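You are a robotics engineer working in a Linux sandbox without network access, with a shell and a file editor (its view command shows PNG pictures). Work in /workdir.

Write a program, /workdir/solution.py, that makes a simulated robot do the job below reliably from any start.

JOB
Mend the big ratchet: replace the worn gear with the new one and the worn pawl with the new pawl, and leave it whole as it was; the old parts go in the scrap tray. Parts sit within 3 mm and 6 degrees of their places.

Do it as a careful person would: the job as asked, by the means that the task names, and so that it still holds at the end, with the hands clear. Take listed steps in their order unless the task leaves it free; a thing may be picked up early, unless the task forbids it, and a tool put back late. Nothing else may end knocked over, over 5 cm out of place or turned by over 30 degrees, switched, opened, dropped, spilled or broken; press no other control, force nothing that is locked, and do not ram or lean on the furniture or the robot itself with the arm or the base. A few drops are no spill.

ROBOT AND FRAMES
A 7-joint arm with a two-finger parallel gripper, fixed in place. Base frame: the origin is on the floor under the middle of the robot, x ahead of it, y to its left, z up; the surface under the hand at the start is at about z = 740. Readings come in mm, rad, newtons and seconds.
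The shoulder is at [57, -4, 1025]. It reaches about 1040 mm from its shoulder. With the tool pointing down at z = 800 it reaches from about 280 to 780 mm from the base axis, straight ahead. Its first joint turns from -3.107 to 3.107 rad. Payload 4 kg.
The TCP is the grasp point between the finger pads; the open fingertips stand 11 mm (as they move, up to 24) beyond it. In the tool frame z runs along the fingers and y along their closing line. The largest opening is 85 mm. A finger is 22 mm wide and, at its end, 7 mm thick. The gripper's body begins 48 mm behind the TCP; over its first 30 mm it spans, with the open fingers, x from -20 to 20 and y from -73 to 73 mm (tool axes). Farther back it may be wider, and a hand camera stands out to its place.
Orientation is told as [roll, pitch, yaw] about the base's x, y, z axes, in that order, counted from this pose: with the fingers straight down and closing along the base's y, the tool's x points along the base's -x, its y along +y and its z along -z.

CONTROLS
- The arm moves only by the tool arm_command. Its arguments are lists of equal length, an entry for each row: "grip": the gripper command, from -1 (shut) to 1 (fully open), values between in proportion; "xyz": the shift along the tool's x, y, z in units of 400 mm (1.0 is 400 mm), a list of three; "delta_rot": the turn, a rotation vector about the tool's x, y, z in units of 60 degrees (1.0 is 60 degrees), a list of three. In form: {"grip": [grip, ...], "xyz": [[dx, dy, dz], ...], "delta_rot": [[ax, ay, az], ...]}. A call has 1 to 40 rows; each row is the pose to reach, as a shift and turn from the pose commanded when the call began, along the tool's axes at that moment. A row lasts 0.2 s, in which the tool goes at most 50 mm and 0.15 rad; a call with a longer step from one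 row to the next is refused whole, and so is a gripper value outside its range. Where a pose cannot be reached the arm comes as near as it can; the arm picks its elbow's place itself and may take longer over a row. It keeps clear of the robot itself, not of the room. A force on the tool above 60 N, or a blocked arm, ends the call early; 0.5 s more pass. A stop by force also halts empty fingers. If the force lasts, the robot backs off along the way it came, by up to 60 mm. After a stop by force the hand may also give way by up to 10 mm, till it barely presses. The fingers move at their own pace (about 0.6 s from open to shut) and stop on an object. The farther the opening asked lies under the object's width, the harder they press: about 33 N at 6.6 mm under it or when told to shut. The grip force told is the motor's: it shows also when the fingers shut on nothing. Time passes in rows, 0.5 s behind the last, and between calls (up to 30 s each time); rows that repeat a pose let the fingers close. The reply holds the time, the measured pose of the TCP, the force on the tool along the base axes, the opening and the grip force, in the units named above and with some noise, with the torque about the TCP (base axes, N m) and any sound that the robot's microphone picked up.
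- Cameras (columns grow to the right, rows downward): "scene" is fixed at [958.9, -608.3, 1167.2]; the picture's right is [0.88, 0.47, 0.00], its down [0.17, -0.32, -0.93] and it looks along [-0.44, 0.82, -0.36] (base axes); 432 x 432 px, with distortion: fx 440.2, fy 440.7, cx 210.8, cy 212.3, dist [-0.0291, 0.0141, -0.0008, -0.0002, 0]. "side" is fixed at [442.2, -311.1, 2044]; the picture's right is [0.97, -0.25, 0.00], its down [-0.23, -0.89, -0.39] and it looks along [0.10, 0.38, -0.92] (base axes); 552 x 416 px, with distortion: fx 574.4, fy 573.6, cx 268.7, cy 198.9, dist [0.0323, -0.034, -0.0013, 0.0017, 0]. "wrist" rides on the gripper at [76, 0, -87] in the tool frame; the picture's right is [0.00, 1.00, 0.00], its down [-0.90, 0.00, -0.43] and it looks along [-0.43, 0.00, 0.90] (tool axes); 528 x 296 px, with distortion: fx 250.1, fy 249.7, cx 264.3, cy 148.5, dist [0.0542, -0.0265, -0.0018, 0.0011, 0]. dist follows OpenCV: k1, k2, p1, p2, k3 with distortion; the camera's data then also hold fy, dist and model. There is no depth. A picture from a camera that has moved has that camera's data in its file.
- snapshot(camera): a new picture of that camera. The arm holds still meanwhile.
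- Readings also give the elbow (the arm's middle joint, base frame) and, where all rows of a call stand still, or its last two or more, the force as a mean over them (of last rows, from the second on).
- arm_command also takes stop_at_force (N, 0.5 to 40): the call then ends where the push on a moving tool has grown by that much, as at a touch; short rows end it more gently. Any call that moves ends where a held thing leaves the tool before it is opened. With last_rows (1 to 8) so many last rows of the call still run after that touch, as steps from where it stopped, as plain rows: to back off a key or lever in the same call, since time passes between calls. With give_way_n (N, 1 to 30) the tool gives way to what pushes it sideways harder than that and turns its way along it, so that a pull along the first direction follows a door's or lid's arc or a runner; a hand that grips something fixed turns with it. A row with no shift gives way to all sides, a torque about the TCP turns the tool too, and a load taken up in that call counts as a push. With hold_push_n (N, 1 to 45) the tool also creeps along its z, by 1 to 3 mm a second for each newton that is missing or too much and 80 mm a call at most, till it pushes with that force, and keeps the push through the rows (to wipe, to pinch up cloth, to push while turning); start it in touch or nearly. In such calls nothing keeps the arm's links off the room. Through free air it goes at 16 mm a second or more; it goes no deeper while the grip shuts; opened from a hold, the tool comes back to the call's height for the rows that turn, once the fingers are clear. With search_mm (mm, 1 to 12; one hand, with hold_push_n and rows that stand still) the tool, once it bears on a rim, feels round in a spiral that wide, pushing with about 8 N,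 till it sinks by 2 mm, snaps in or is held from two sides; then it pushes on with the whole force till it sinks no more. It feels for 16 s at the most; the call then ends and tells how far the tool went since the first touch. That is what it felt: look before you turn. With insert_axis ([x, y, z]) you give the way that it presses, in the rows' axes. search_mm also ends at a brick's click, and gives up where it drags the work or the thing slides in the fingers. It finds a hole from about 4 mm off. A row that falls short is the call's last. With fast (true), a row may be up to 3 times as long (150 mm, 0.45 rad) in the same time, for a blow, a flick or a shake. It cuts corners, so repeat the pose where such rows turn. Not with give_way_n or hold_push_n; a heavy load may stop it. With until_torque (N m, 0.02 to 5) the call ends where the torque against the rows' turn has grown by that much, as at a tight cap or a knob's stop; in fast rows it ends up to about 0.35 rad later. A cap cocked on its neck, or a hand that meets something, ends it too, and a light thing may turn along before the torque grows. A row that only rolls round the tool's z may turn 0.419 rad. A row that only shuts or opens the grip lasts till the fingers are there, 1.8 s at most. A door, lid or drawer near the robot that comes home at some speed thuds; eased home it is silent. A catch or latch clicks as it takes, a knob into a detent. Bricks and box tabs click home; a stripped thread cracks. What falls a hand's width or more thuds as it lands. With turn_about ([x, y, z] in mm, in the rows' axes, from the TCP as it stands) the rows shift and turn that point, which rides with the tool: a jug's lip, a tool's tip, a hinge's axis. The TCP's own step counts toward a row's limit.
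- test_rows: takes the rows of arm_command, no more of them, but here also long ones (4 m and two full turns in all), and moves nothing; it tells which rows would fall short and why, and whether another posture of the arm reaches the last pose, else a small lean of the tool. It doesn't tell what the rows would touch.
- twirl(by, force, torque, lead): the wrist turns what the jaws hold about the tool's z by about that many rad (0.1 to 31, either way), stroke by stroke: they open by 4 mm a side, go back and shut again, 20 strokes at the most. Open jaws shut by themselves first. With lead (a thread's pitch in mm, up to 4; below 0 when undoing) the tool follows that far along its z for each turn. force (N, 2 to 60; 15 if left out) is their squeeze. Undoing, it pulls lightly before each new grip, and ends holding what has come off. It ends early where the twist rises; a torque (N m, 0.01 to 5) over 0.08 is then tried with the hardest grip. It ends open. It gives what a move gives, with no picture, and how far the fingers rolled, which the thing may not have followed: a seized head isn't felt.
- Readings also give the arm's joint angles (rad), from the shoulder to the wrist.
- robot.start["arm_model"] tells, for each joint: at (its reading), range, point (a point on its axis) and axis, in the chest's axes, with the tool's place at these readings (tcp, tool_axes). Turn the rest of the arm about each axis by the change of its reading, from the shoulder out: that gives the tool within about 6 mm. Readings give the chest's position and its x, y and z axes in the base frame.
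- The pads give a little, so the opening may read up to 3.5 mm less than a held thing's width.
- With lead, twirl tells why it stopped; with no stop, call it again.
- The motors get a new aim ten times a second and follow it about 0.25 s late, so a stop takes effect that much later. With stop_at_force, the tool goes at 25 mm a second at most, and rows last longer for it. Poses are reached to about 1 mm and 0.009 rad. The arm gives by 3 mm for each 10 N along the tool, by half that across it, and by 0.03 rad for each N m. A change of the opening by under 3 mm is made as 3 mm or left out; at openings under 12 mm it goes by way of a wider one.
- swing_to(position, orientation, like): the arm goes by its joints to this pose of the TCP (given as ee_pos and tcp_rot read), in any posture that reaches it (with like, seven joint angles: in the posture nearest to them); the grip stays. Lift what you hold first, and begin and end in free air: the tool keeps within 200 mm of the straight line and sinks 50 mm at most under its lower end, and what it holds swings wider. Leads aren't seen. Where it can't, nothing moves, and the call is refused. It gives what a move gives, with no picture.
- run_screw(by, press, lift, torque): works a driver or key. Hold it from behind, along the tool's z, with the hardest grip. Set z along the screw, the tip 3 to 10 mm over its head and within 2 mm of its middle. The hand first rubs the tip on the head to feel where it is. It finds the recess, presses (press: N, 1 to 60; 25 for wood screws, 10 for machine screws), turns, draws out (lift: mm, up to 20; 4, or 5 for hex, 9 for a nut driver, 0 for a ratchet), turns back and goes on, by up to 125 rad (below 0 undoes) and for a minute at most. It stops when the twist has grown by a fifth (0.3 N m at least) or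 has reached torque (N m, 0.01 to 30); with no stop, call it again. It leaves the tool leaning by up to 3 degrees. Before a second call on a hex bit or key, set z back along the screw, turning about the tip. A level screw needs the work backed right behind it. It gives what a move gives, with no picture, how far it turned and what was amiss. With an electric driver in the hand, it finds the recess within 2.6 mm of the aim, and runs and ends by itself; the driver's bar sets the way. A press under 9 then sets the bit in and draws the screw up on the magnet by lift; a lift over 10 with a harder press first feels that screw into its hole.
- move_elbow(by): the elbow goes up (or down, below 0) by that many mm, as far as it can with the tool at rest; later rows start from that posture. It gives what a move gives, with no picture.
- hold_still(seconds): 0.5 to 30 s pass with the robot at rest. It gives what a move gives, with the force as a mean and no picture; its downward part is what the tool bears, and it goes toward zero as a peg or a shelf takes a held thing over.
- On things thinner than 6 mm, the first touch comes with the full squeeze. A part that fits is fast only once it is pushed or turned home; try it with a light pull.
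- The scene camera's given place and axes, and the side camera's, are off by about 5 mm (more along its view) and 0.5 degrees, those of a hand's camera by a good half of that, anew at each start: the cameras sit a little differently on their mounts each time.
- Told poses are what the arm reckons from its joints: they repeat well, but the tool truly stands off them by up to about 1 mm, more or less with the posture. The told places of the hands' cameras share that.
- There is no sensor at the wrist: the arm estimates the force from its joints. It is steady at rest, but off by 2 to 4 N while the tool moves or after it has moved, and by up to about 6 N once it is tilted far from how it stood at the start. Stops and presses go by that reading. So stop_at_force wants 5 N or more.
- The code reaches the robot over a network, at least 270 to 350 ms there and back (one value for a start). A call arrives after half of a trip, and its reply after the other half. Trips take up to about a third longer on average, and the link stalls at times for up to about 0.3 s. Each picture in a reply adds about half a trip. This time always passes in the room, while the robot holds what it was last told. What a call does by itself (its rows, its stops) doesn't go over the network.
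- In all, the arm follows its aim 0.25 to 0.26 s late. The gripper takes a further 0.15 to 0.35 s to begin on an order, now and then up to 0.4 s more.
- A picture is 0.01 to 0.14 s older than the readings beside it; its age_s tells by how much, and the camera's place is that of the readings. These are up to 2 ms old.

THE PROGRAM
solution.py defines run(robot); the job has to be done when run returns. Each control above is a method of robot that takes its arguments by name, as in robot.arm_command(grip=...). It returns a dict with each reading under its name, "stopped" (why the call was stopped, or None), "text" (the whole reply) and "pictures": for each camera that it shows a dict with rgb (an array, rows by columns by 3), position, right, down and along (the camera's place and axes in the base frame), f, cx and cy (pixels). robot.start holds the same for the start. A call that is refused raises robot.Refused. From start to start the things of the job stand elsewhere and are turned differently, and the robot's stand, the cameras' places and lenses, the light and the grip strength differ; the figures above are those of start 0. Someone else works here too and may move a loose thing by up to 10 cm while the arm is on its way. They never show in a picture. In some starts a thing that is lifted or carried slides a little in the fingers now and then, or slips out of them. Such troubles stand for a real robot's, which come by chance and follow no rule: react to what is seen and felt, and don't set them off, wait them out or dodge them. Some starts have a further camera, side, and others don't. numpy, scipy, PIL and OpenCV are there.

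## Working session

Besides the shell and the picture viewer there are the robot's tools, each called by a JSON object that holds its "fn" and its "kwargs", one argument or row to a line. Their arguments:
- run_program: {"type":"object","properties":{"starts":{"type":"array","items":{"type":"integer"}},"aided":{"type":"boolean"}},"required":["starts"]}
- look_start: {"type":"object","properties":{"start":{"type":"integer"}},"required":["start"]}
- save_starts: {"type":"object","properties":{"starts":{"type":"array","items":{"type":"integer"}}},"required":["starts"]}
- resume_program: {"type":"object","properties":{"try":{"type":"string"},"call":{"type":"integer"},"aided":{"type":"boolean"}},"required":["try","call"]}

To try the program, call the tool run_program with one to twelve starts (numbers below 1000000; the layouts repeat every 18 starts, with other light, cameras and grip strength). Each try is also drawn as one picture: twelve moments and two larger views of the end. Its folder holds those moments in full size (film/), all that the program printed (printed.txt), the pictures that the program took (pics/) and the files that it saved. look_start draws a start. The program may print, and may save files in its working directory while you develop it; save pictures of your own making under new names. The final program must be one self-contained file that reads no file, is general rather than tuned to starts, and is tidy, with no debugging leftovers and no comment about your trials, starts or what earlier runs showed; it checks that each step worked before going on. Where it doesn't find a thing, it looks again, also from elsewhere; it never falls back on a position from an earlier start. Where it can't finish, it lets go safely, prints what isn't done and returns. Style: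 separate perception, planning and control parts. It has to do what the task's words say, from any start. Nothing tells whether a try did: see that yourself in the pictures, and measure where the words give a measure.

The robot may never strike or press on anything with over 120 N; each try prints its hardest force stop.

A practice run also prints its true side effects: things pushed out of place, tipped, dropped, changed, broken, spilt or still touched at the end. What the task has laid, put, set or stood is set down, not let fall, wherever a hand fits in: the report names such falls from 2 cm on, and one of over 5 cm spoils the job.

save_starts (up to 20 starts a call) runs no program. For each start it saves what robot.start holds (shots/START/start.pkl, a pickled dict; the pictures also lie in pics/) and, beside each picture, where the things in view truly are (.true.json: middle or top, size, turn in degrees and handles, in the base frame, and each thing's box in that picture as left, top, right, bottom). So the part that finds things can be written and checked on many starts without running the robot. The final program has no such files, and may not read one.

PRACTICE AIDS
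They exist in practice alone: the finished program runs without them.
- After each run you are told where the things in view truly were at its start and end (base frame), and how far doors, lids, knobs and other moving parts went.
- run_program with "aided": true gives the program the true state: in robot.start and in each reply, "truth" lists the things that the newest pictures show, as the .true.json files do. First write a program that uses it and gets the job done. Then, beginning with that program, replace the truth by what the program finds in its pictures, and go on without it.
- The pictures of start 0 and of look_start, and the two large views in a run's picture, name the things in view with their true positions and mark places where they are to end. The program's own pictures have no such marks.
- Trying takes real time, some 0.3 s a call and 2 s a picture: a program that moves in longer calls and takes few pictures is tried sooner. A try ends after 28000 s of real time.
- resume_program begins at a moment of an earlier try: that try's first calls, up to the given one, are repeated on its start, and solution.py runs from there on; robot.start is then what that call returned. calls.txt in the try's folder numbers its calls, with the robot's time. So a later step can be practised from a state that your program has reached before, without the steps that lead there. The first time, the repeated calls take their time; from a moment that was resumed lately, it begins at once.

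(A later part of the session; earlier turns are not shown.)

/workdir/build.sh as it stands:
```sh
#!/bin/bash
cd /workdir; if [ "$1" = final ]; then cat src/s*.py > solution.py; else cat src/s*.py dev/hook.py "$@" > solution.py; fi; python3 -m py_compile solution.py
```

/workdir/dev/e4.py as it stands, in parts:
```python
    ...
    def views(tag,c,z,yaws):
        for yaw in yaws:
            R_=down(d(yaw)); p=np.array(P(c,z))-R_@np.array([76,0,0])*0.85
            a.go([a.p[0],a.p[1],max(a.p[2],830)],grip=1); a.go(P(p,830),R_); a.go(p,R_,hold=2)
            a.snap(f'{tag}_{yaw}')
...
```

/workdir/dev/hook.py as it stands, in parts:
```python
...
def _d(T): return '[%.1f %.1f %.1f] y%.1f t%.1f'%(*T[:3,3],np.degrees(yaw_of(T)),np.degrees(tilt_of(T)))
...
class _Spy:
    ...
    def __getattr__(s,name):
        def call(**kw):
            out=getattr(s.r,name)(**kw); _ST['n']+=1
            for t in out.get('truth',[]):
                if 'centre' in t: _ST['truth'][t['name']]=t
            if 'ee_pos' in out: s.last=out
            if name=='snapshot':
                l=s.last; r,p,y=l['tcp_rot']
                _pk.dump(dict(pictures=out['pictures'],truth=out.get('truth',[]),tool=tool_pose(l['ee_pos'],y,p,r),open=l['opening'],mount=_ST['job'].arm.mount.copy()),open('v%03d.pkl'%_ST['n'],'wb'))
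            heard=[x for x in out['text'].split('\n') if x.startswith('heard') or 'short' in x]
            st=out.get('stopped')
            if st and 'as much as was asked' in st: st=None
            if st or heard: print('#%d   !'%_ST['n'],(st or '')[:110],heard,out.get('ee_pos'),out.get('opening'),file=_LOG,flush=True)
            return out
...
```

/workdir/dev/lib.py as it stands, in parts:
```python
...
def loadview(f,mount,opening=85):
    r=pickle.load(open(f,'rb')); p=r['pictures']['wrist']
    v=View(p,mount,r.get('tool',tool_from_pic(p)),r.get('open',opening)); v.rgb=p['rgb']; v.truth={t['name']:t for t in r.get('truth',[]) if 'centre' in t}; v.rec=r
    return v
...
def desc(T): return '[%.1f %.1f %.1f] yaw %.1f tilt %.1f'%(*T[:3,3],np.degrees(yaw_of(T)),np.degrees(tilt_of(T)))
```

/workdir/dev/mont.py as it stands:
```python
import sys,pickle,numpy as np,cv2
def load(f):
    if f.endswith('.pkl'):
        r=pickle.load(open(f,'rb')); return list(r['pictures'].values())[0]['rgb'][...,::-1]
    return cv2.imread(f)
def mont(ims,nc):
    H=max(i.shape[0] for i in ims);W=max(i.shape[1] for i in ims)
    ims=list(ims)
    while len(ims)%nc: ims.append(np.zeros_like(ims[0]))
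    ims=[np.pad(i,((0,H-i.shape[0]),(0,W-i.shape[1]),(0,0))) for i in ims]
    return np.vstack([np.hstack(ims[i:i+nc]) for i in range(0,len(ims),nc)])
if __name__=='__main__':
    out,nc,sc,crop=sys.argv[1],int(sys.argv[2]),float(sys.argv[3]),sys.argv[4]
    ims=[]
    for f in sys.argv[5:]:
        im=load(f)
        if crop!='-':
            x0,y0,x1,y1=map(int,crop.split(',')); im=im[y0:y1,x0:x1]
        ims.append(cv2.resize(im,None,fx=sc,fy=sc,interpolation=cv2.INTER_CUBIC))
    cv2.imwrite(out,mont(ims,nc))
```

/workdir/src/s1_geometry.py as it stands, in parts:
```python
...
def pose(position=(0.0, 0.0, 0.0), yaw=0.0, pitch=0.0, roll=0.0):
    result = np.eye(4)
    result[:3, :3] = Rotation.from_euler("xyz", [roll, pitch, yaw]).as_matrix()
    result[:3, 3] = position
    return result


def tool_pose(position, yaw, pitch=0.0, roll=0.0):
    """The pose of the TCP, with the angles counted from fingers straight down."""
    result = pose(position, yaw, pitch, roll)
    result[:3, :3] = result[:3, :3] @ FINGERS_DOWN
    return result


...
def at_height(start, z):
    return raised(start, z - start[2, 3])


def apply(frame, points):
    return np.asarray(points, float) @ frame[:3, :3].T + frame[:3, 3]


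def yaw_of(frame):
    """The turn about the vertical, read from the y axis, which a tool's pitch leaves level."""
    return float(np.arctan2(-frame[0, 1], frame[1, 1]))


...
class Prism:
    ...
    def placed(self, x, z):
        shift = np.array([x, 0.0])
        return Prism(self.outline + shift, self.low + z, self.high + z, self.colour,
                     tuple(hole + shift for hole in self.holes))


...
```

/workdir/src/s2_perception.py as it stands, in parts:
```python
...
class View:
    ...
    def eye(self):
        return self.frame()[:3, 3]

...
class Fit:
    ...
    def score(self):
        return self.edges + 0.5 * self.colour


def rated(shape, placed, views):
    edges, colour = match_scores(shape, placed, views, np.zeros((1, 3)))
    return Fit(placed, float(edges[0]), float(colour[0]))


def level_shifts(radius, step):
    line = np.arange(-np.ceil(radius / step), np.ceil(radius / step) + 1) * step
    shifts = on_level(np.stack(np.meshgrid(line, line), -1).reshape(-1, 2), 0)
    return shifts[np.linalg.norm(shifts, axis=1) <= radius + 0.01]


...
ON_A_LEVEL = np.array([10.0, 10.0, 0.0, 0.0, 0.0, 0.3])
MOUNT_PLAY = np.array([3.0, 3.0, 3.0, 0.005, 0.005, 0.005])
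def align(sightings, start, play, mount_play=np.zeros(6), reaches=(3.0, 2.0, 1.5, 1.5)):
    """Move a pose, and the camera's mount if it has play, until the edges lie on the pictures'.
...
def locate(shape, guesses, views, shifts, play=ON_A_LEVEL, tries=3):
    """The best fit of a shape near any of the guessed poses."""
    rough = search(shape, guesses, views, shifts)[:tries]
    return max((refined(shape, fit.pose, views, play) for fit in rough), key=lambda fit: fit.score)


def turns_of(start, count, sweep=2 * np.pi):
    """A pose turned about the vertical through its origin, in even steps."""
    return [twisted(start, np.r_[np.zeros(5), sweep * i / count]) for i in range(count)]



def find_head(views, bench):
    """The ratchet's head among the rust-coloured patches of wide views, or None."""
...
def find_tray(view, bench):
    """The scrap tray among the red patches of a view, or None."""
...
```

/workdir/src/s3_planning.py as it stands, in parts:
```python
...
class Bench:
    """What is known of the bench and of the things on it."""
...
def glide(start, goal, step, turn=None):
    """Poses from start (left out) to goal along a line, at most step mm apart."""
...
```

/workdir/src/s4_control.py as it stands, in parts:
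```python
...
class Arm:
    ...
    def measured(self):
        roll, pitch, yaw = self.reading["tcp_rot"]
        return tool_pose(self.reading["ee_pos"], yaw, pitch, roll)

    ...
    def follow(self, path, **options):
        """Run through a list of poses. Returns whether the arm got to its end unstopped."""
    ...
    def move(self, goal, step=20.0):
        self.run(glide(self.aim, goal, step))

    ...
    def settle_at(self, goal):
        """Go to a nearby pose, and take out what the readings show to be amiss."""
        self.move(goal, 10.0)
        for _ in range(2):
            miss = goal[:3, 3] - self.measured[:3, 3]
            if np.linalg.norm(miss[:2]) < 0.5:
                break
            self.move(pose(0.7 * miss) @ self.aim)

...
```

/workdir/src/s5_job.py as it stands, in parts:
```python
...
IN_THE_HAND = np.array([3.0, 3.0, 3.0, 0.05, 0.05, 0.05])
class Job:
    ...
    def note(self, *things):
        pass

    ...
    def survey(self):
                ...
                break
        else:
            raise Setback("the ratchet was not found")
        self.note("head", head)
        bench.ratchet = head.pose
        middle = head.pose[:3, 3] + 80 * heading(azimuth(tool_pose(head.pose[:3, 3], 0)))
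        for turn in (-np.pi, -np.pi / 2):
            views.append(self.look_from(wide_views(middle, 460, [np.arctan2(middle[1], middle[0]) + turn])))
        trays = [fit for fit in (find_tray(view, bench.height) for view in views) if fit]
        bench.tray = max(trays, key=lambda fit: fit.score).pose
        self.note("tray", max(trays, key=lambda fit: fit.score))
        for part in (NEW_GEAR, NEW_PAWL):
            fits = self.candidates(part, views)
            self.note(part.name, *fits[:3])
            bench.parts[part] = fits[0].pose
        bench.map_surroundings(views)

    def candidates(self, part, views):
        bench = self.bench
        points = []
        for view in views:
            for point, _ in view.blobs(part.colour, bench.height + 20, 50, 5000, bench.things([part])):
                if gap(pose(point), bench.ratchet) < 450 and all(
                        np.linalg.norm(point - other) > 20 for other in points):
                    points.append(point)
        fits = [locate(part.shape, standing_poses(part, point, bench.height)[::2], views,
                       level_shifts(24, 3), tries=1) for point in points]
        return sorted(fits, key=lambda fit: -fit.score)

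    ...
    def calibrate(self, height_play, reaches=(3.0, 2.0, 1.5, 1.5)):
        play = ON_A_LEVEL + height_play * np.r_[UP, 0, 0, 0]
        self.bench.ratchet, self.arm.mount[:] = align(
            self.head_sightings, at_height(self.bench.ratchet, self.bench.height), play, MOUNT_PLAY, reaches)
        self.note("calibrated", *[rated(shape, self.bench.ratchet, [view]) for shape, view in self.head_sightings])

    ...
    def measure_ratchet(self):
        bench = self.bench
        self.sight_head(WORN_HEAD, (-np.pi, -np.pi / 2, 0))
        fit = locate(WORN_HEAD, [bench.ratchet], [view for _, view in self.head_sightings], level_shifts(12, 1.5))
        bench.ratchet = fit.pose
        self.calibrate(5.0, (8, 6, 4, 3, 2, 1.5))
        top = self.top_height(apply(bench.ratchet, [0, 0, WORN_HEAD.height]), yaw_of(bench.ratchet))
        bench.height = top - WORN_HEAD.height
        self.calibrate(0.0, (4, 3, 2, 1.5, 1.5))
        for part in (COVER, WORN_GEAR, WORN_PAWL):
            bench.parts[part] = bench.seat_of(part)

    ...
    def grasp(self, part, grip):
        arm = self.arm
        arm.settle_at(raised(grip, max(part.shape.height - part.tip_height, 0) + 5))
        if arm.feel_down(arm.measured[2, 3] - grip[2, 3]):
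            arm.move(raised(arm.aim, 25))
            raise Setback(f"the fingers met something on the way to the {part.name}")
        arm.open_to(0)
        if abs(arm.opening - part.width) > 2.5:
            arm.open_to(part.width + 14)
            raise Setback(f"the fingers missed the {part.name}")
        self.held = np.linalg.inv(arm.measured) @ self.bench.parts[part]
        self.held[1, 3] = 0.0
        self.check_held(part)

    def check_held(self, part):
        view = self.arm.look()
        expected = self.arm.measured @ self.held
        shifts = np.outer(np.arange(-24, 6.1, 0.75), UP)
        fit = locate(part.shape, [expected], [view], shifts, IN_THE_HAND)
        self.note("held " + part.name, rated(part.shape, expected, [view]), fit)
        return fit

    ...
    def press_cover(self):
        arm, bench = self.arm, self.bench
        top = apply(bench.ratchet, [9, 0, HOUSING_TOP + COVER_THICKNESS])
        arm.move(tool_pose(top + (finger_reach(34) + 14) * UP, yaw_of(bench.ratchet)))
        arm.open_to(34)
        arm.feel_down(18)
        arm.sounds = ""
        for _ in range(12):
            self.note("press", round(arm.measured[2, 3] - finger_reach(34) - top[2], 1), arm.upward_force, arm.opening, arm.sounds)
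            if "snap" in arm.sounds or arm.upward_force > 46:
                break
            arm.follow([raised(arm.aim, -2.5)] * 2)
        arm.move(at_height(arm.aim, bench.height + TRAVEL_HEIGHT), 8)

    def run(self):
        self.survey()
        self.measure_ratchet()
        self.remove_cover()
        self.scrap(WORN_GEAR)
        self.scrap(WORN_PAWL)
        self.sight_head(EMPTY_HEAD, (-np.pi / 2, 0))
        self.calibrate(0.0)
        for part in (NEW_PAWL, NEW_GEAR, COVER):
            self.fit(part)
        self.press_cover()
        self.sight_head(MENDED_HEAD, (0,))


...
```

View /workdir/a.png

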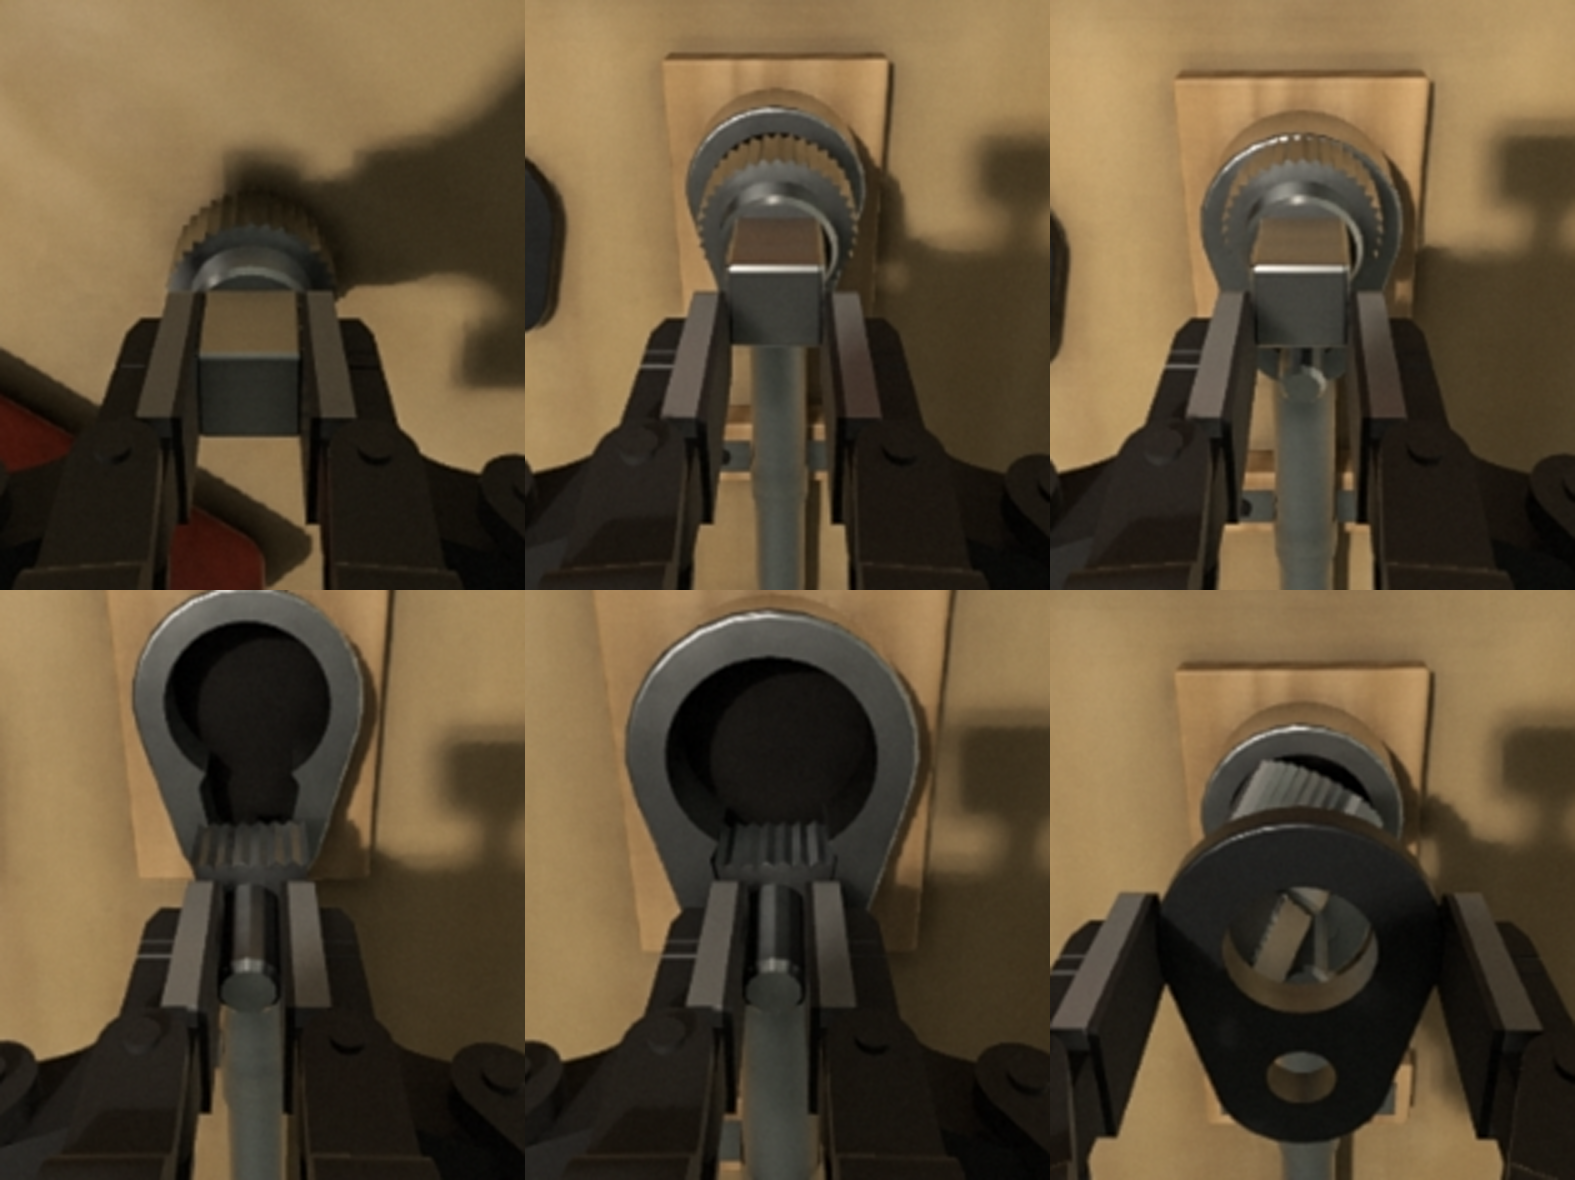

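```bash
cd /workdir && python3 - <<'E'
import re
p='src/s2_perception.py'; s=open(p).read()
s=s.replace("        return self.edges + 0.5 * self.colour\n","        return self.edges * (0.5 + self.colour)\n")
s=s.replace('''def turns_of(start''','''def first_calibration(shape, guess, views):
    """A rough pose and mount from views taken from opposite sides, each fitted on its own."""
    own = [locate(shape, [guess], [view], level_shifts(16, 1.5)).pose for view in views]
    rows = [np.hstack([np.eye(3), -view.told[:3, :3]])[:2] for view in views]
    prior = np.hstack([np.zeros((3, 3)), 0.2 * np.eye(3)])
    solution = np.linalg.lstsq(np.vstack(rows + [prior]),
                               np.concatenate([placed[:2, 3] for placed in own] + [np.zeros(3)]),
                               rcond=None)[0]
    return (pose([*solution[:2], guess[2, 3]], yaw_of(own[0])), np.r_[solution[3:], np.zeros(3)])


def turns_of(start''')
open(p,'w').write(s)
E
cat > dev/t_cal.py <<'E'
exec(open('/workdir/dev/lib.py').read())
for d in sorted(glob.glob('runs/010_start*')):
    fs=sorted(glob.glob(d+'/v*.pkl'))[:6]
    m=np.zeros(6); vs=[loadview(f,m) for f in fs]
    t0=time.time()
    head=find_head(vs[:1],740.)
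    placed,m[:]=first_calibration(WORN_HEAD,head.pose,vs[3:])
    print(d,desc(placed),m)
    placed,m[:]=align([(WORN_HEAD,v) for v in vs[3:]],placed,ON_A_LEVEL+np.r_[0,0,5,0,0,0],MOUNT_PLAY,(4,3,2,1.5))
    print('   ',desc(placed),np.r_[m[:3],np.degrees(m[3:])],[round(rated(WORN_HEAD,placed,[v]).edges,2) for v in vs])
    placed,m[:]=align([(WORN_HEAD,v) for v in vs],at_height(placed,739),ON_A_LEVEL,MOUNT_PLAY,(4,3,2,1.5,1.5))
    print('   ',desc(placed),np.r_[m[:3],np.degrees(m[3:])],[round(rated(WORN_HEAD,placed,[v]).edges,2) for v in vs],vs[-1].truth['worn gear']['centre'],time.time()-t0)
    b=Bench(); b.height=739.; b.ratchet=placed; b.tray=find_tray(vs[0],739.).pose
    j=Job.__new__(Job); j.bench=b
    for part in (NEW_GEAR,NEW_PAWL):
        t0=time.time();fits=j.candidates(part,vs[:3]); print('      ',part.name,[(desc(f.pose),round(f.edges,2),round(f.colour,2)) for f in fits[:3]],len(fits),round(time.time()-t0,1))
E
python3 dev/t_cal.py
```

```text
runs/010_start1 [540.1 315.6 740.0] yaw -45.0 tilt 0.0 [-0.19 -0.1  -0.04  0.    0.    0.  ]
    [540.2 315.6 739.6] yaw -44.9 tilt 0.0 [-0.05 -1.06 -0.63 -0.38 -0.06 -0.03] [0.62, 0.63, 0.63, 0.61, 0.73, 0.68]
    [540.2 315.6 739.0] yaw -45.0 tilt 0.0 [-0.05 -0.98 -0.07 -0.26 -0.07  0.01] [0.63, 0.64, 0.63, 0.61, 0.73, 0.67] [541.0, 315.0, 782.0] 2.20259690284729
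       new gear [('[519.0 498.4 739.0] yaw -3.4 tilt 0.0', 0.54, 0.91), ('[660.8 398.6 739.0] yaw 3.2 tilt 0.0', 0.37, 0.34), ('[541.5 58.5 739.0] yaw 35.8 tilt 0.0', 0.09, 1.0)] 4 0.4
       new pawl [('[663.2 403.6 739.0] yaw 105.2 tilt 0.0', 0.5, 0.84), ('[517.7 489.0 739.0] yaw -55.6 tilt 0.0', 0.24, 0.92), ('[544.7 63.4 739.0] yaw -131.8 tilt 0.0', 0.12, 1.0)] 4 0.6
runs/010_start2 [469.9 173.3 740.0] yaw -45.1 tilt 0.0 [ 1.94 -3.93 -1.89  0.    0.    0.  ]
    [470.0 173.3 741.6] yaw -45.0 tilt 0.0 [ 1.59 -4.35 -1.46 -0.26  0.12  0.05] [0.56, 0.57, 0.57, 0.6, 0.7, 0.67]
    [470.1 173.3 739.0] yaw -45.1 tilt 0.0 [ 1.37 -4.79  0.97 -0.02  0.19  0.16] [0.62, 0.61, 0.61, 0.6, 0.69, 0.66] [470.0, 173.0, 782.0] 2.3189892768859863
       new gear [('[537.3 337.8 739.0] yaw 21.0 tilt 0.0', 0.53, 0.87), ('[643.0 114.9 739.0] yaw 68.5 tilt 0.0', 0.39, 0.21), ('[235.6 150.5 739.0] yaw 79.1 tilt 0.0', 0.19, 0.81)] 7 0.7
       new pawl [('[643.3 109.2 739.0] yaw -148.2 tilt 0.0', 0.48, 0.56), ('[252.3 144.2 739.0] yaw -134.9 tilt 0.0', 0.27, 0.81), ('[296.8 76.9 739.0] yaw 119.6 tilt 0.0', 0.23, 0.79)] 7 1.3
runs/010_start3 [398.5 314.9 740.0] yaw -46.0 tilt 0.0 [-1.38  1.26  0.58  0.    0.    0.  ]
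    [398.2 314.7 736.5] yaw -45.3 tilt 0.0 [-1.72  0.34 -1.32 -0.36  0.09  0.05] [0.5, 0.58, 0.56, 0.56, 0.7, 0.65]
    [398.2 314.5 739.0] yaw -45.0 tilt 0.0 [-2.5   2.47 -3.61 -0.02  0.39 -0.11] [0.6, 0.61, 0.6, 0.6, 0.69, 0.63] [399.0, 315.0, 782.0] 2.1283342838287354
       new gear [('[459.9 361.4 739.0] yaw 67.9 tilt 0.0', 0.48, 0.92), ('[474.7 540.5 739.0] yaw 1.5 tilt 0.0', 0.29, 0.2), ('[263.7 183.8 739.0] yaw 68.2 tilt 0.0', 0.13, 0.51)] 6 0.6
       new pawl [('[477.0 542.9 739.0] yaw -11.8 tilt 0.0', 0.33, 0.75), ('[450.2 363.4 739.0] yaw -150.2 tilt 0.0', 0.23, 0.89), ('[386.6 82.7 739.0] yaw 30.5 tilt 0.0', 0.13, 1.0)] 6 1.0
runs/010_start4 [470.0 173.3 740.0] yaw -45.1 tilt 0.0 [-0.54 -1.26 -0.61  0.    0.    0.  ]
    [470.0 173.4 741.9] yaw -45.1 tilt 0.0 [-0.47 -1.86 -0.13 -0.31 -0.04 -0.02] [0.63, 0.6, 0.63, 0.63, 0.75, 0.67]
    [470.0 173.4 739.0] yaw -45.0 tilt 0.0 [-0.49 -2.86  2.55 -0.23 -0.03 -0.12] [0.65, 0.64, 0.62, 0.63, 0.74, 0.67] [470.0, 173.0, 782.0] 1.948261022567749
       new gear [('[563.3 292.7 739.0] yaw 36.0 tilt 0.0', 0.54, 0.87), ('[246.7 154.5 739.0] yaw 72.5 tilt 0.0', 0.19, 0.69), ('[569.1 142.7 739.0] yaw 48.3 tilt 0.0', 0.28, 0.29)] 5 0.5
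       new pawl [('[569.1 139.2 739.0] yaw -42.8 tilt 0.0', 0.44, 0.8), ('[248.7 147.3 739.0] yaw -135.8 tilt 0.0', 0.29, 0.73), ('[554.1 288.7 739.0] yaw 166.0 tilt 0.0', 0.23, 0.84)] 5 0.9
runs/010_start5 [399.3 315.1 740.0] yaw -45.5 tilt 0.0 [0.94 3.16 1.51 0.   0.   0.  ]
    [399.2 314.9 739.0] yaw -45.1 tilt 0.0 [ 0.62  2.06  0.6  -0.41  0.08  0.03] [0.63, 0.61, 0.61, 0.63, 0.7, 0.67]
    [399.1 314.9 739.0] yaw -45.0 tilt 0.0 [ 0.51  2.28  0.51 -0.34  0.13 -0.08] [0.64, 0.62, 0.61, 0.63, 0.7, 0.66] [399.0, 315.0, 782.0] 1.115370750427246
       new gear [('[554.3 286.5 739.0] yaw 33.4 tilt 0.0', 0.55, 0.77), ('[554.4 286.5 739.0] yaw 33.0 tilt 0.0', 0.55, 0.77), ('[513.4 360.3 739.0] yaw -0.1 tilt 0.0', 0.31, 0.26)] 9 0.9
       new pawl [('[518.8 359.9 739.0] yaw 2.1 tilt 0.0', 0.45, 0.76), ('[558.8 284.5 739.0] yaw -150.6 tilt 0.0', 0.28, 0.84), ('[558.5 285.1 739.0] yaw -152.4 tilt 0.0', 0.27, 0.84)] 9 1.6
runs/010_start6 [470.3 315.2 740.0] yaw -45.3 tilt 0.0 [2.22 0.25 0.15 0.   0.   0.  ]
    [470.5 315.4 743.8] yaw -45.3 tilt 0.0 [ 2.2  -0.75  1.22 -0.36  0.01 -0.01] [0.48, 0.54, 0.55, 0.62, 0.73, 0.7]
    [470.5 315.3 739.0] yaw -45.1 tilt 0.0 [ 2.21 -2.    5.73 -0.06  0.03 -0.13] [0.6, 0.63, 0.64, 0.62, 0.72, 0.68] [470.0, 315.0, 782.0] 1.644209861755371
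       new gear [('[453.0 508.1 739.0] yaw -7.7 tilt 0.0', 0.52, 0.89), ('[636.1 284.8 739.0] yaw 84.3 tilt 0.0', 0.33, 0.23), ('[370.5 159.8 739.0] yaw 81.7 tilt 0.0', 0.22, 0.6)] 6 0.7
       new pawl [('[640.0 282.0 739.0] yaw 140.8 tilt 0.0', 0.49, 0.58), ('[444.4 506.2 739.0] yaw -177.7 tilt 0.0', 0.26, 0.91), ('[352.2 183.7 739.0] yaw 137.7 tilt 0.0', 0.24, 0.54)] 6 1.2
```

```bash
cd /workdir && python3 - <<'E'
p='src/s5_job.py'; s=open(p).read()
old=s[s.index("        trays = [fit for fit in (find_tray"):s.index("    def candidates")]
new='''        self.head_sightings = [(WORN_HEAD, view) for view in views[-3:]]
        self.measure_ratchet()
'''+old
s=s.replace(old,new)
s=s.replace('''        fit = locate(WORN_HEAD, [bench.ratchet], [view for _, view in self.head_sightings], level_shifts(12, 1.5))
        bench.ratchet = fit.pose
        self.calibrate(5.0, (8, 6, 4, 3, 2, 1.5))
''','''        bench.ratchet, self.arm.mount[:] = first_calibration(
            WORN_HEAD, bench.ratchet, [view for _, view in self.head_sightings[-3:]])
        self.calibrate(5.0, (4, 3, 2, 1.5))
''')
s=s.replace("        self.survey()\n        self.measure_ratchet()\n","        self.survey()\n")
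s=s.replace('''        shifts = np.outer(np.arange(-24, 6.1, 0.75), UP)
        fit = locate(part.shape, [expected], [view], shifts, IN_THE_HAND)
        self.note("held " + part.name, rated(part.shape, expected, [view]), fit)
''','''        across, along = np.meshgrid(np.arange(-14, 14.1, 0.7), np.arange(-4, 22.1, 1.0))
        shifts = np.column_stack([across.ravel(), 0 * across.ravel(), along.ravel()]) @ self.arm.measured[:3, :3].T
        fit = locate(part.shape, [expected], [view], shifts, IN_THE_HAND)
        self.note("held " + part.name, rated(part.shape, expected, [view]), fit)
        if update and np.linalg.norm(fit.pose[:3, 3] - expected[:3, 3]) > 4:
            expected[:3, 3] = fit.pose[:3, 3]
            self.held = np.linalg.inv(self.arm.measured) @ expected
            self.held[1, 3] = 0.0
''')
s=s.replace("def check_held(self, part):","def check_held(self, part, update=False):")
s=s.replace('''        self.check_held(part)
        return goal
''','''        before = self.held
        self.check_held(part, True)
        return goal @ before @ np.linalg.inv(self.held)
''')
s=s.replace('''        arm.move(at_height(arm.aim, bench.height + TRAVEL_HEIGHT), 8)''','''        for _ in range(2):
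            arm.follow(glide(arm.aim, at_height(arm.aim, bench.height + TRAVEL_HEIGHT), 8))''')
open(p,'w').write(s)
p='dev/hook.py'; s=open(p).read()
s=s.replace('''            for t in out.get('truth',[]):
                if 'centre' in t: _ST['truth'][t['name']]=t
            if 'ee_pos' in out: s.last=out
''','''            prev=s.last
            if 'ee_pos' in out: s.last=out
            def _T(l): r,p,y=l['tcp_rot']; return tool_pose(l['ee_pos'],y,p,r)
            for t in out.get('truth',[]):
                if 'centre' in t:
                    o=_ST['truth'].get(t['name']); t=dict(t,T=_T(s.last),n=_ST['n']); _ST['truth'][t['name']]=t
                    if o:
                        dw=np.subtract(t['centre'],o['centre']); dt=apply(np.linalg.inv(t['T']),t['centre'])-apply(np.linalg.inv(o['T']),o['centre'])
                        if (np.linalg.norm(dw)>2.2 and np.linalg.norm(dt)>2.2) or abs(t['tilt']-o['tilt'])>2:
                            print('#%d   EVENT %s since #%d: world %s -> %s  in tool d%s yaw %s->%s tilt %s->%s z %s->%s tool %s open %.1f'%(_ST['n'],t['name'],o['n'],o['centre'],t['centre'],dt.round(1),o['yaw'],t['yaw'],o['tilt'],t['tilt'],o['foot_top_z'],t['foot_top_z'],_d(t['T']@np.diag([-1,1,-1,1])),s.last['opening']),file=_LOG,flush=True)
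''')
open(p,'w').write(s)
E
./build.sh
```

```text
(no output)
```

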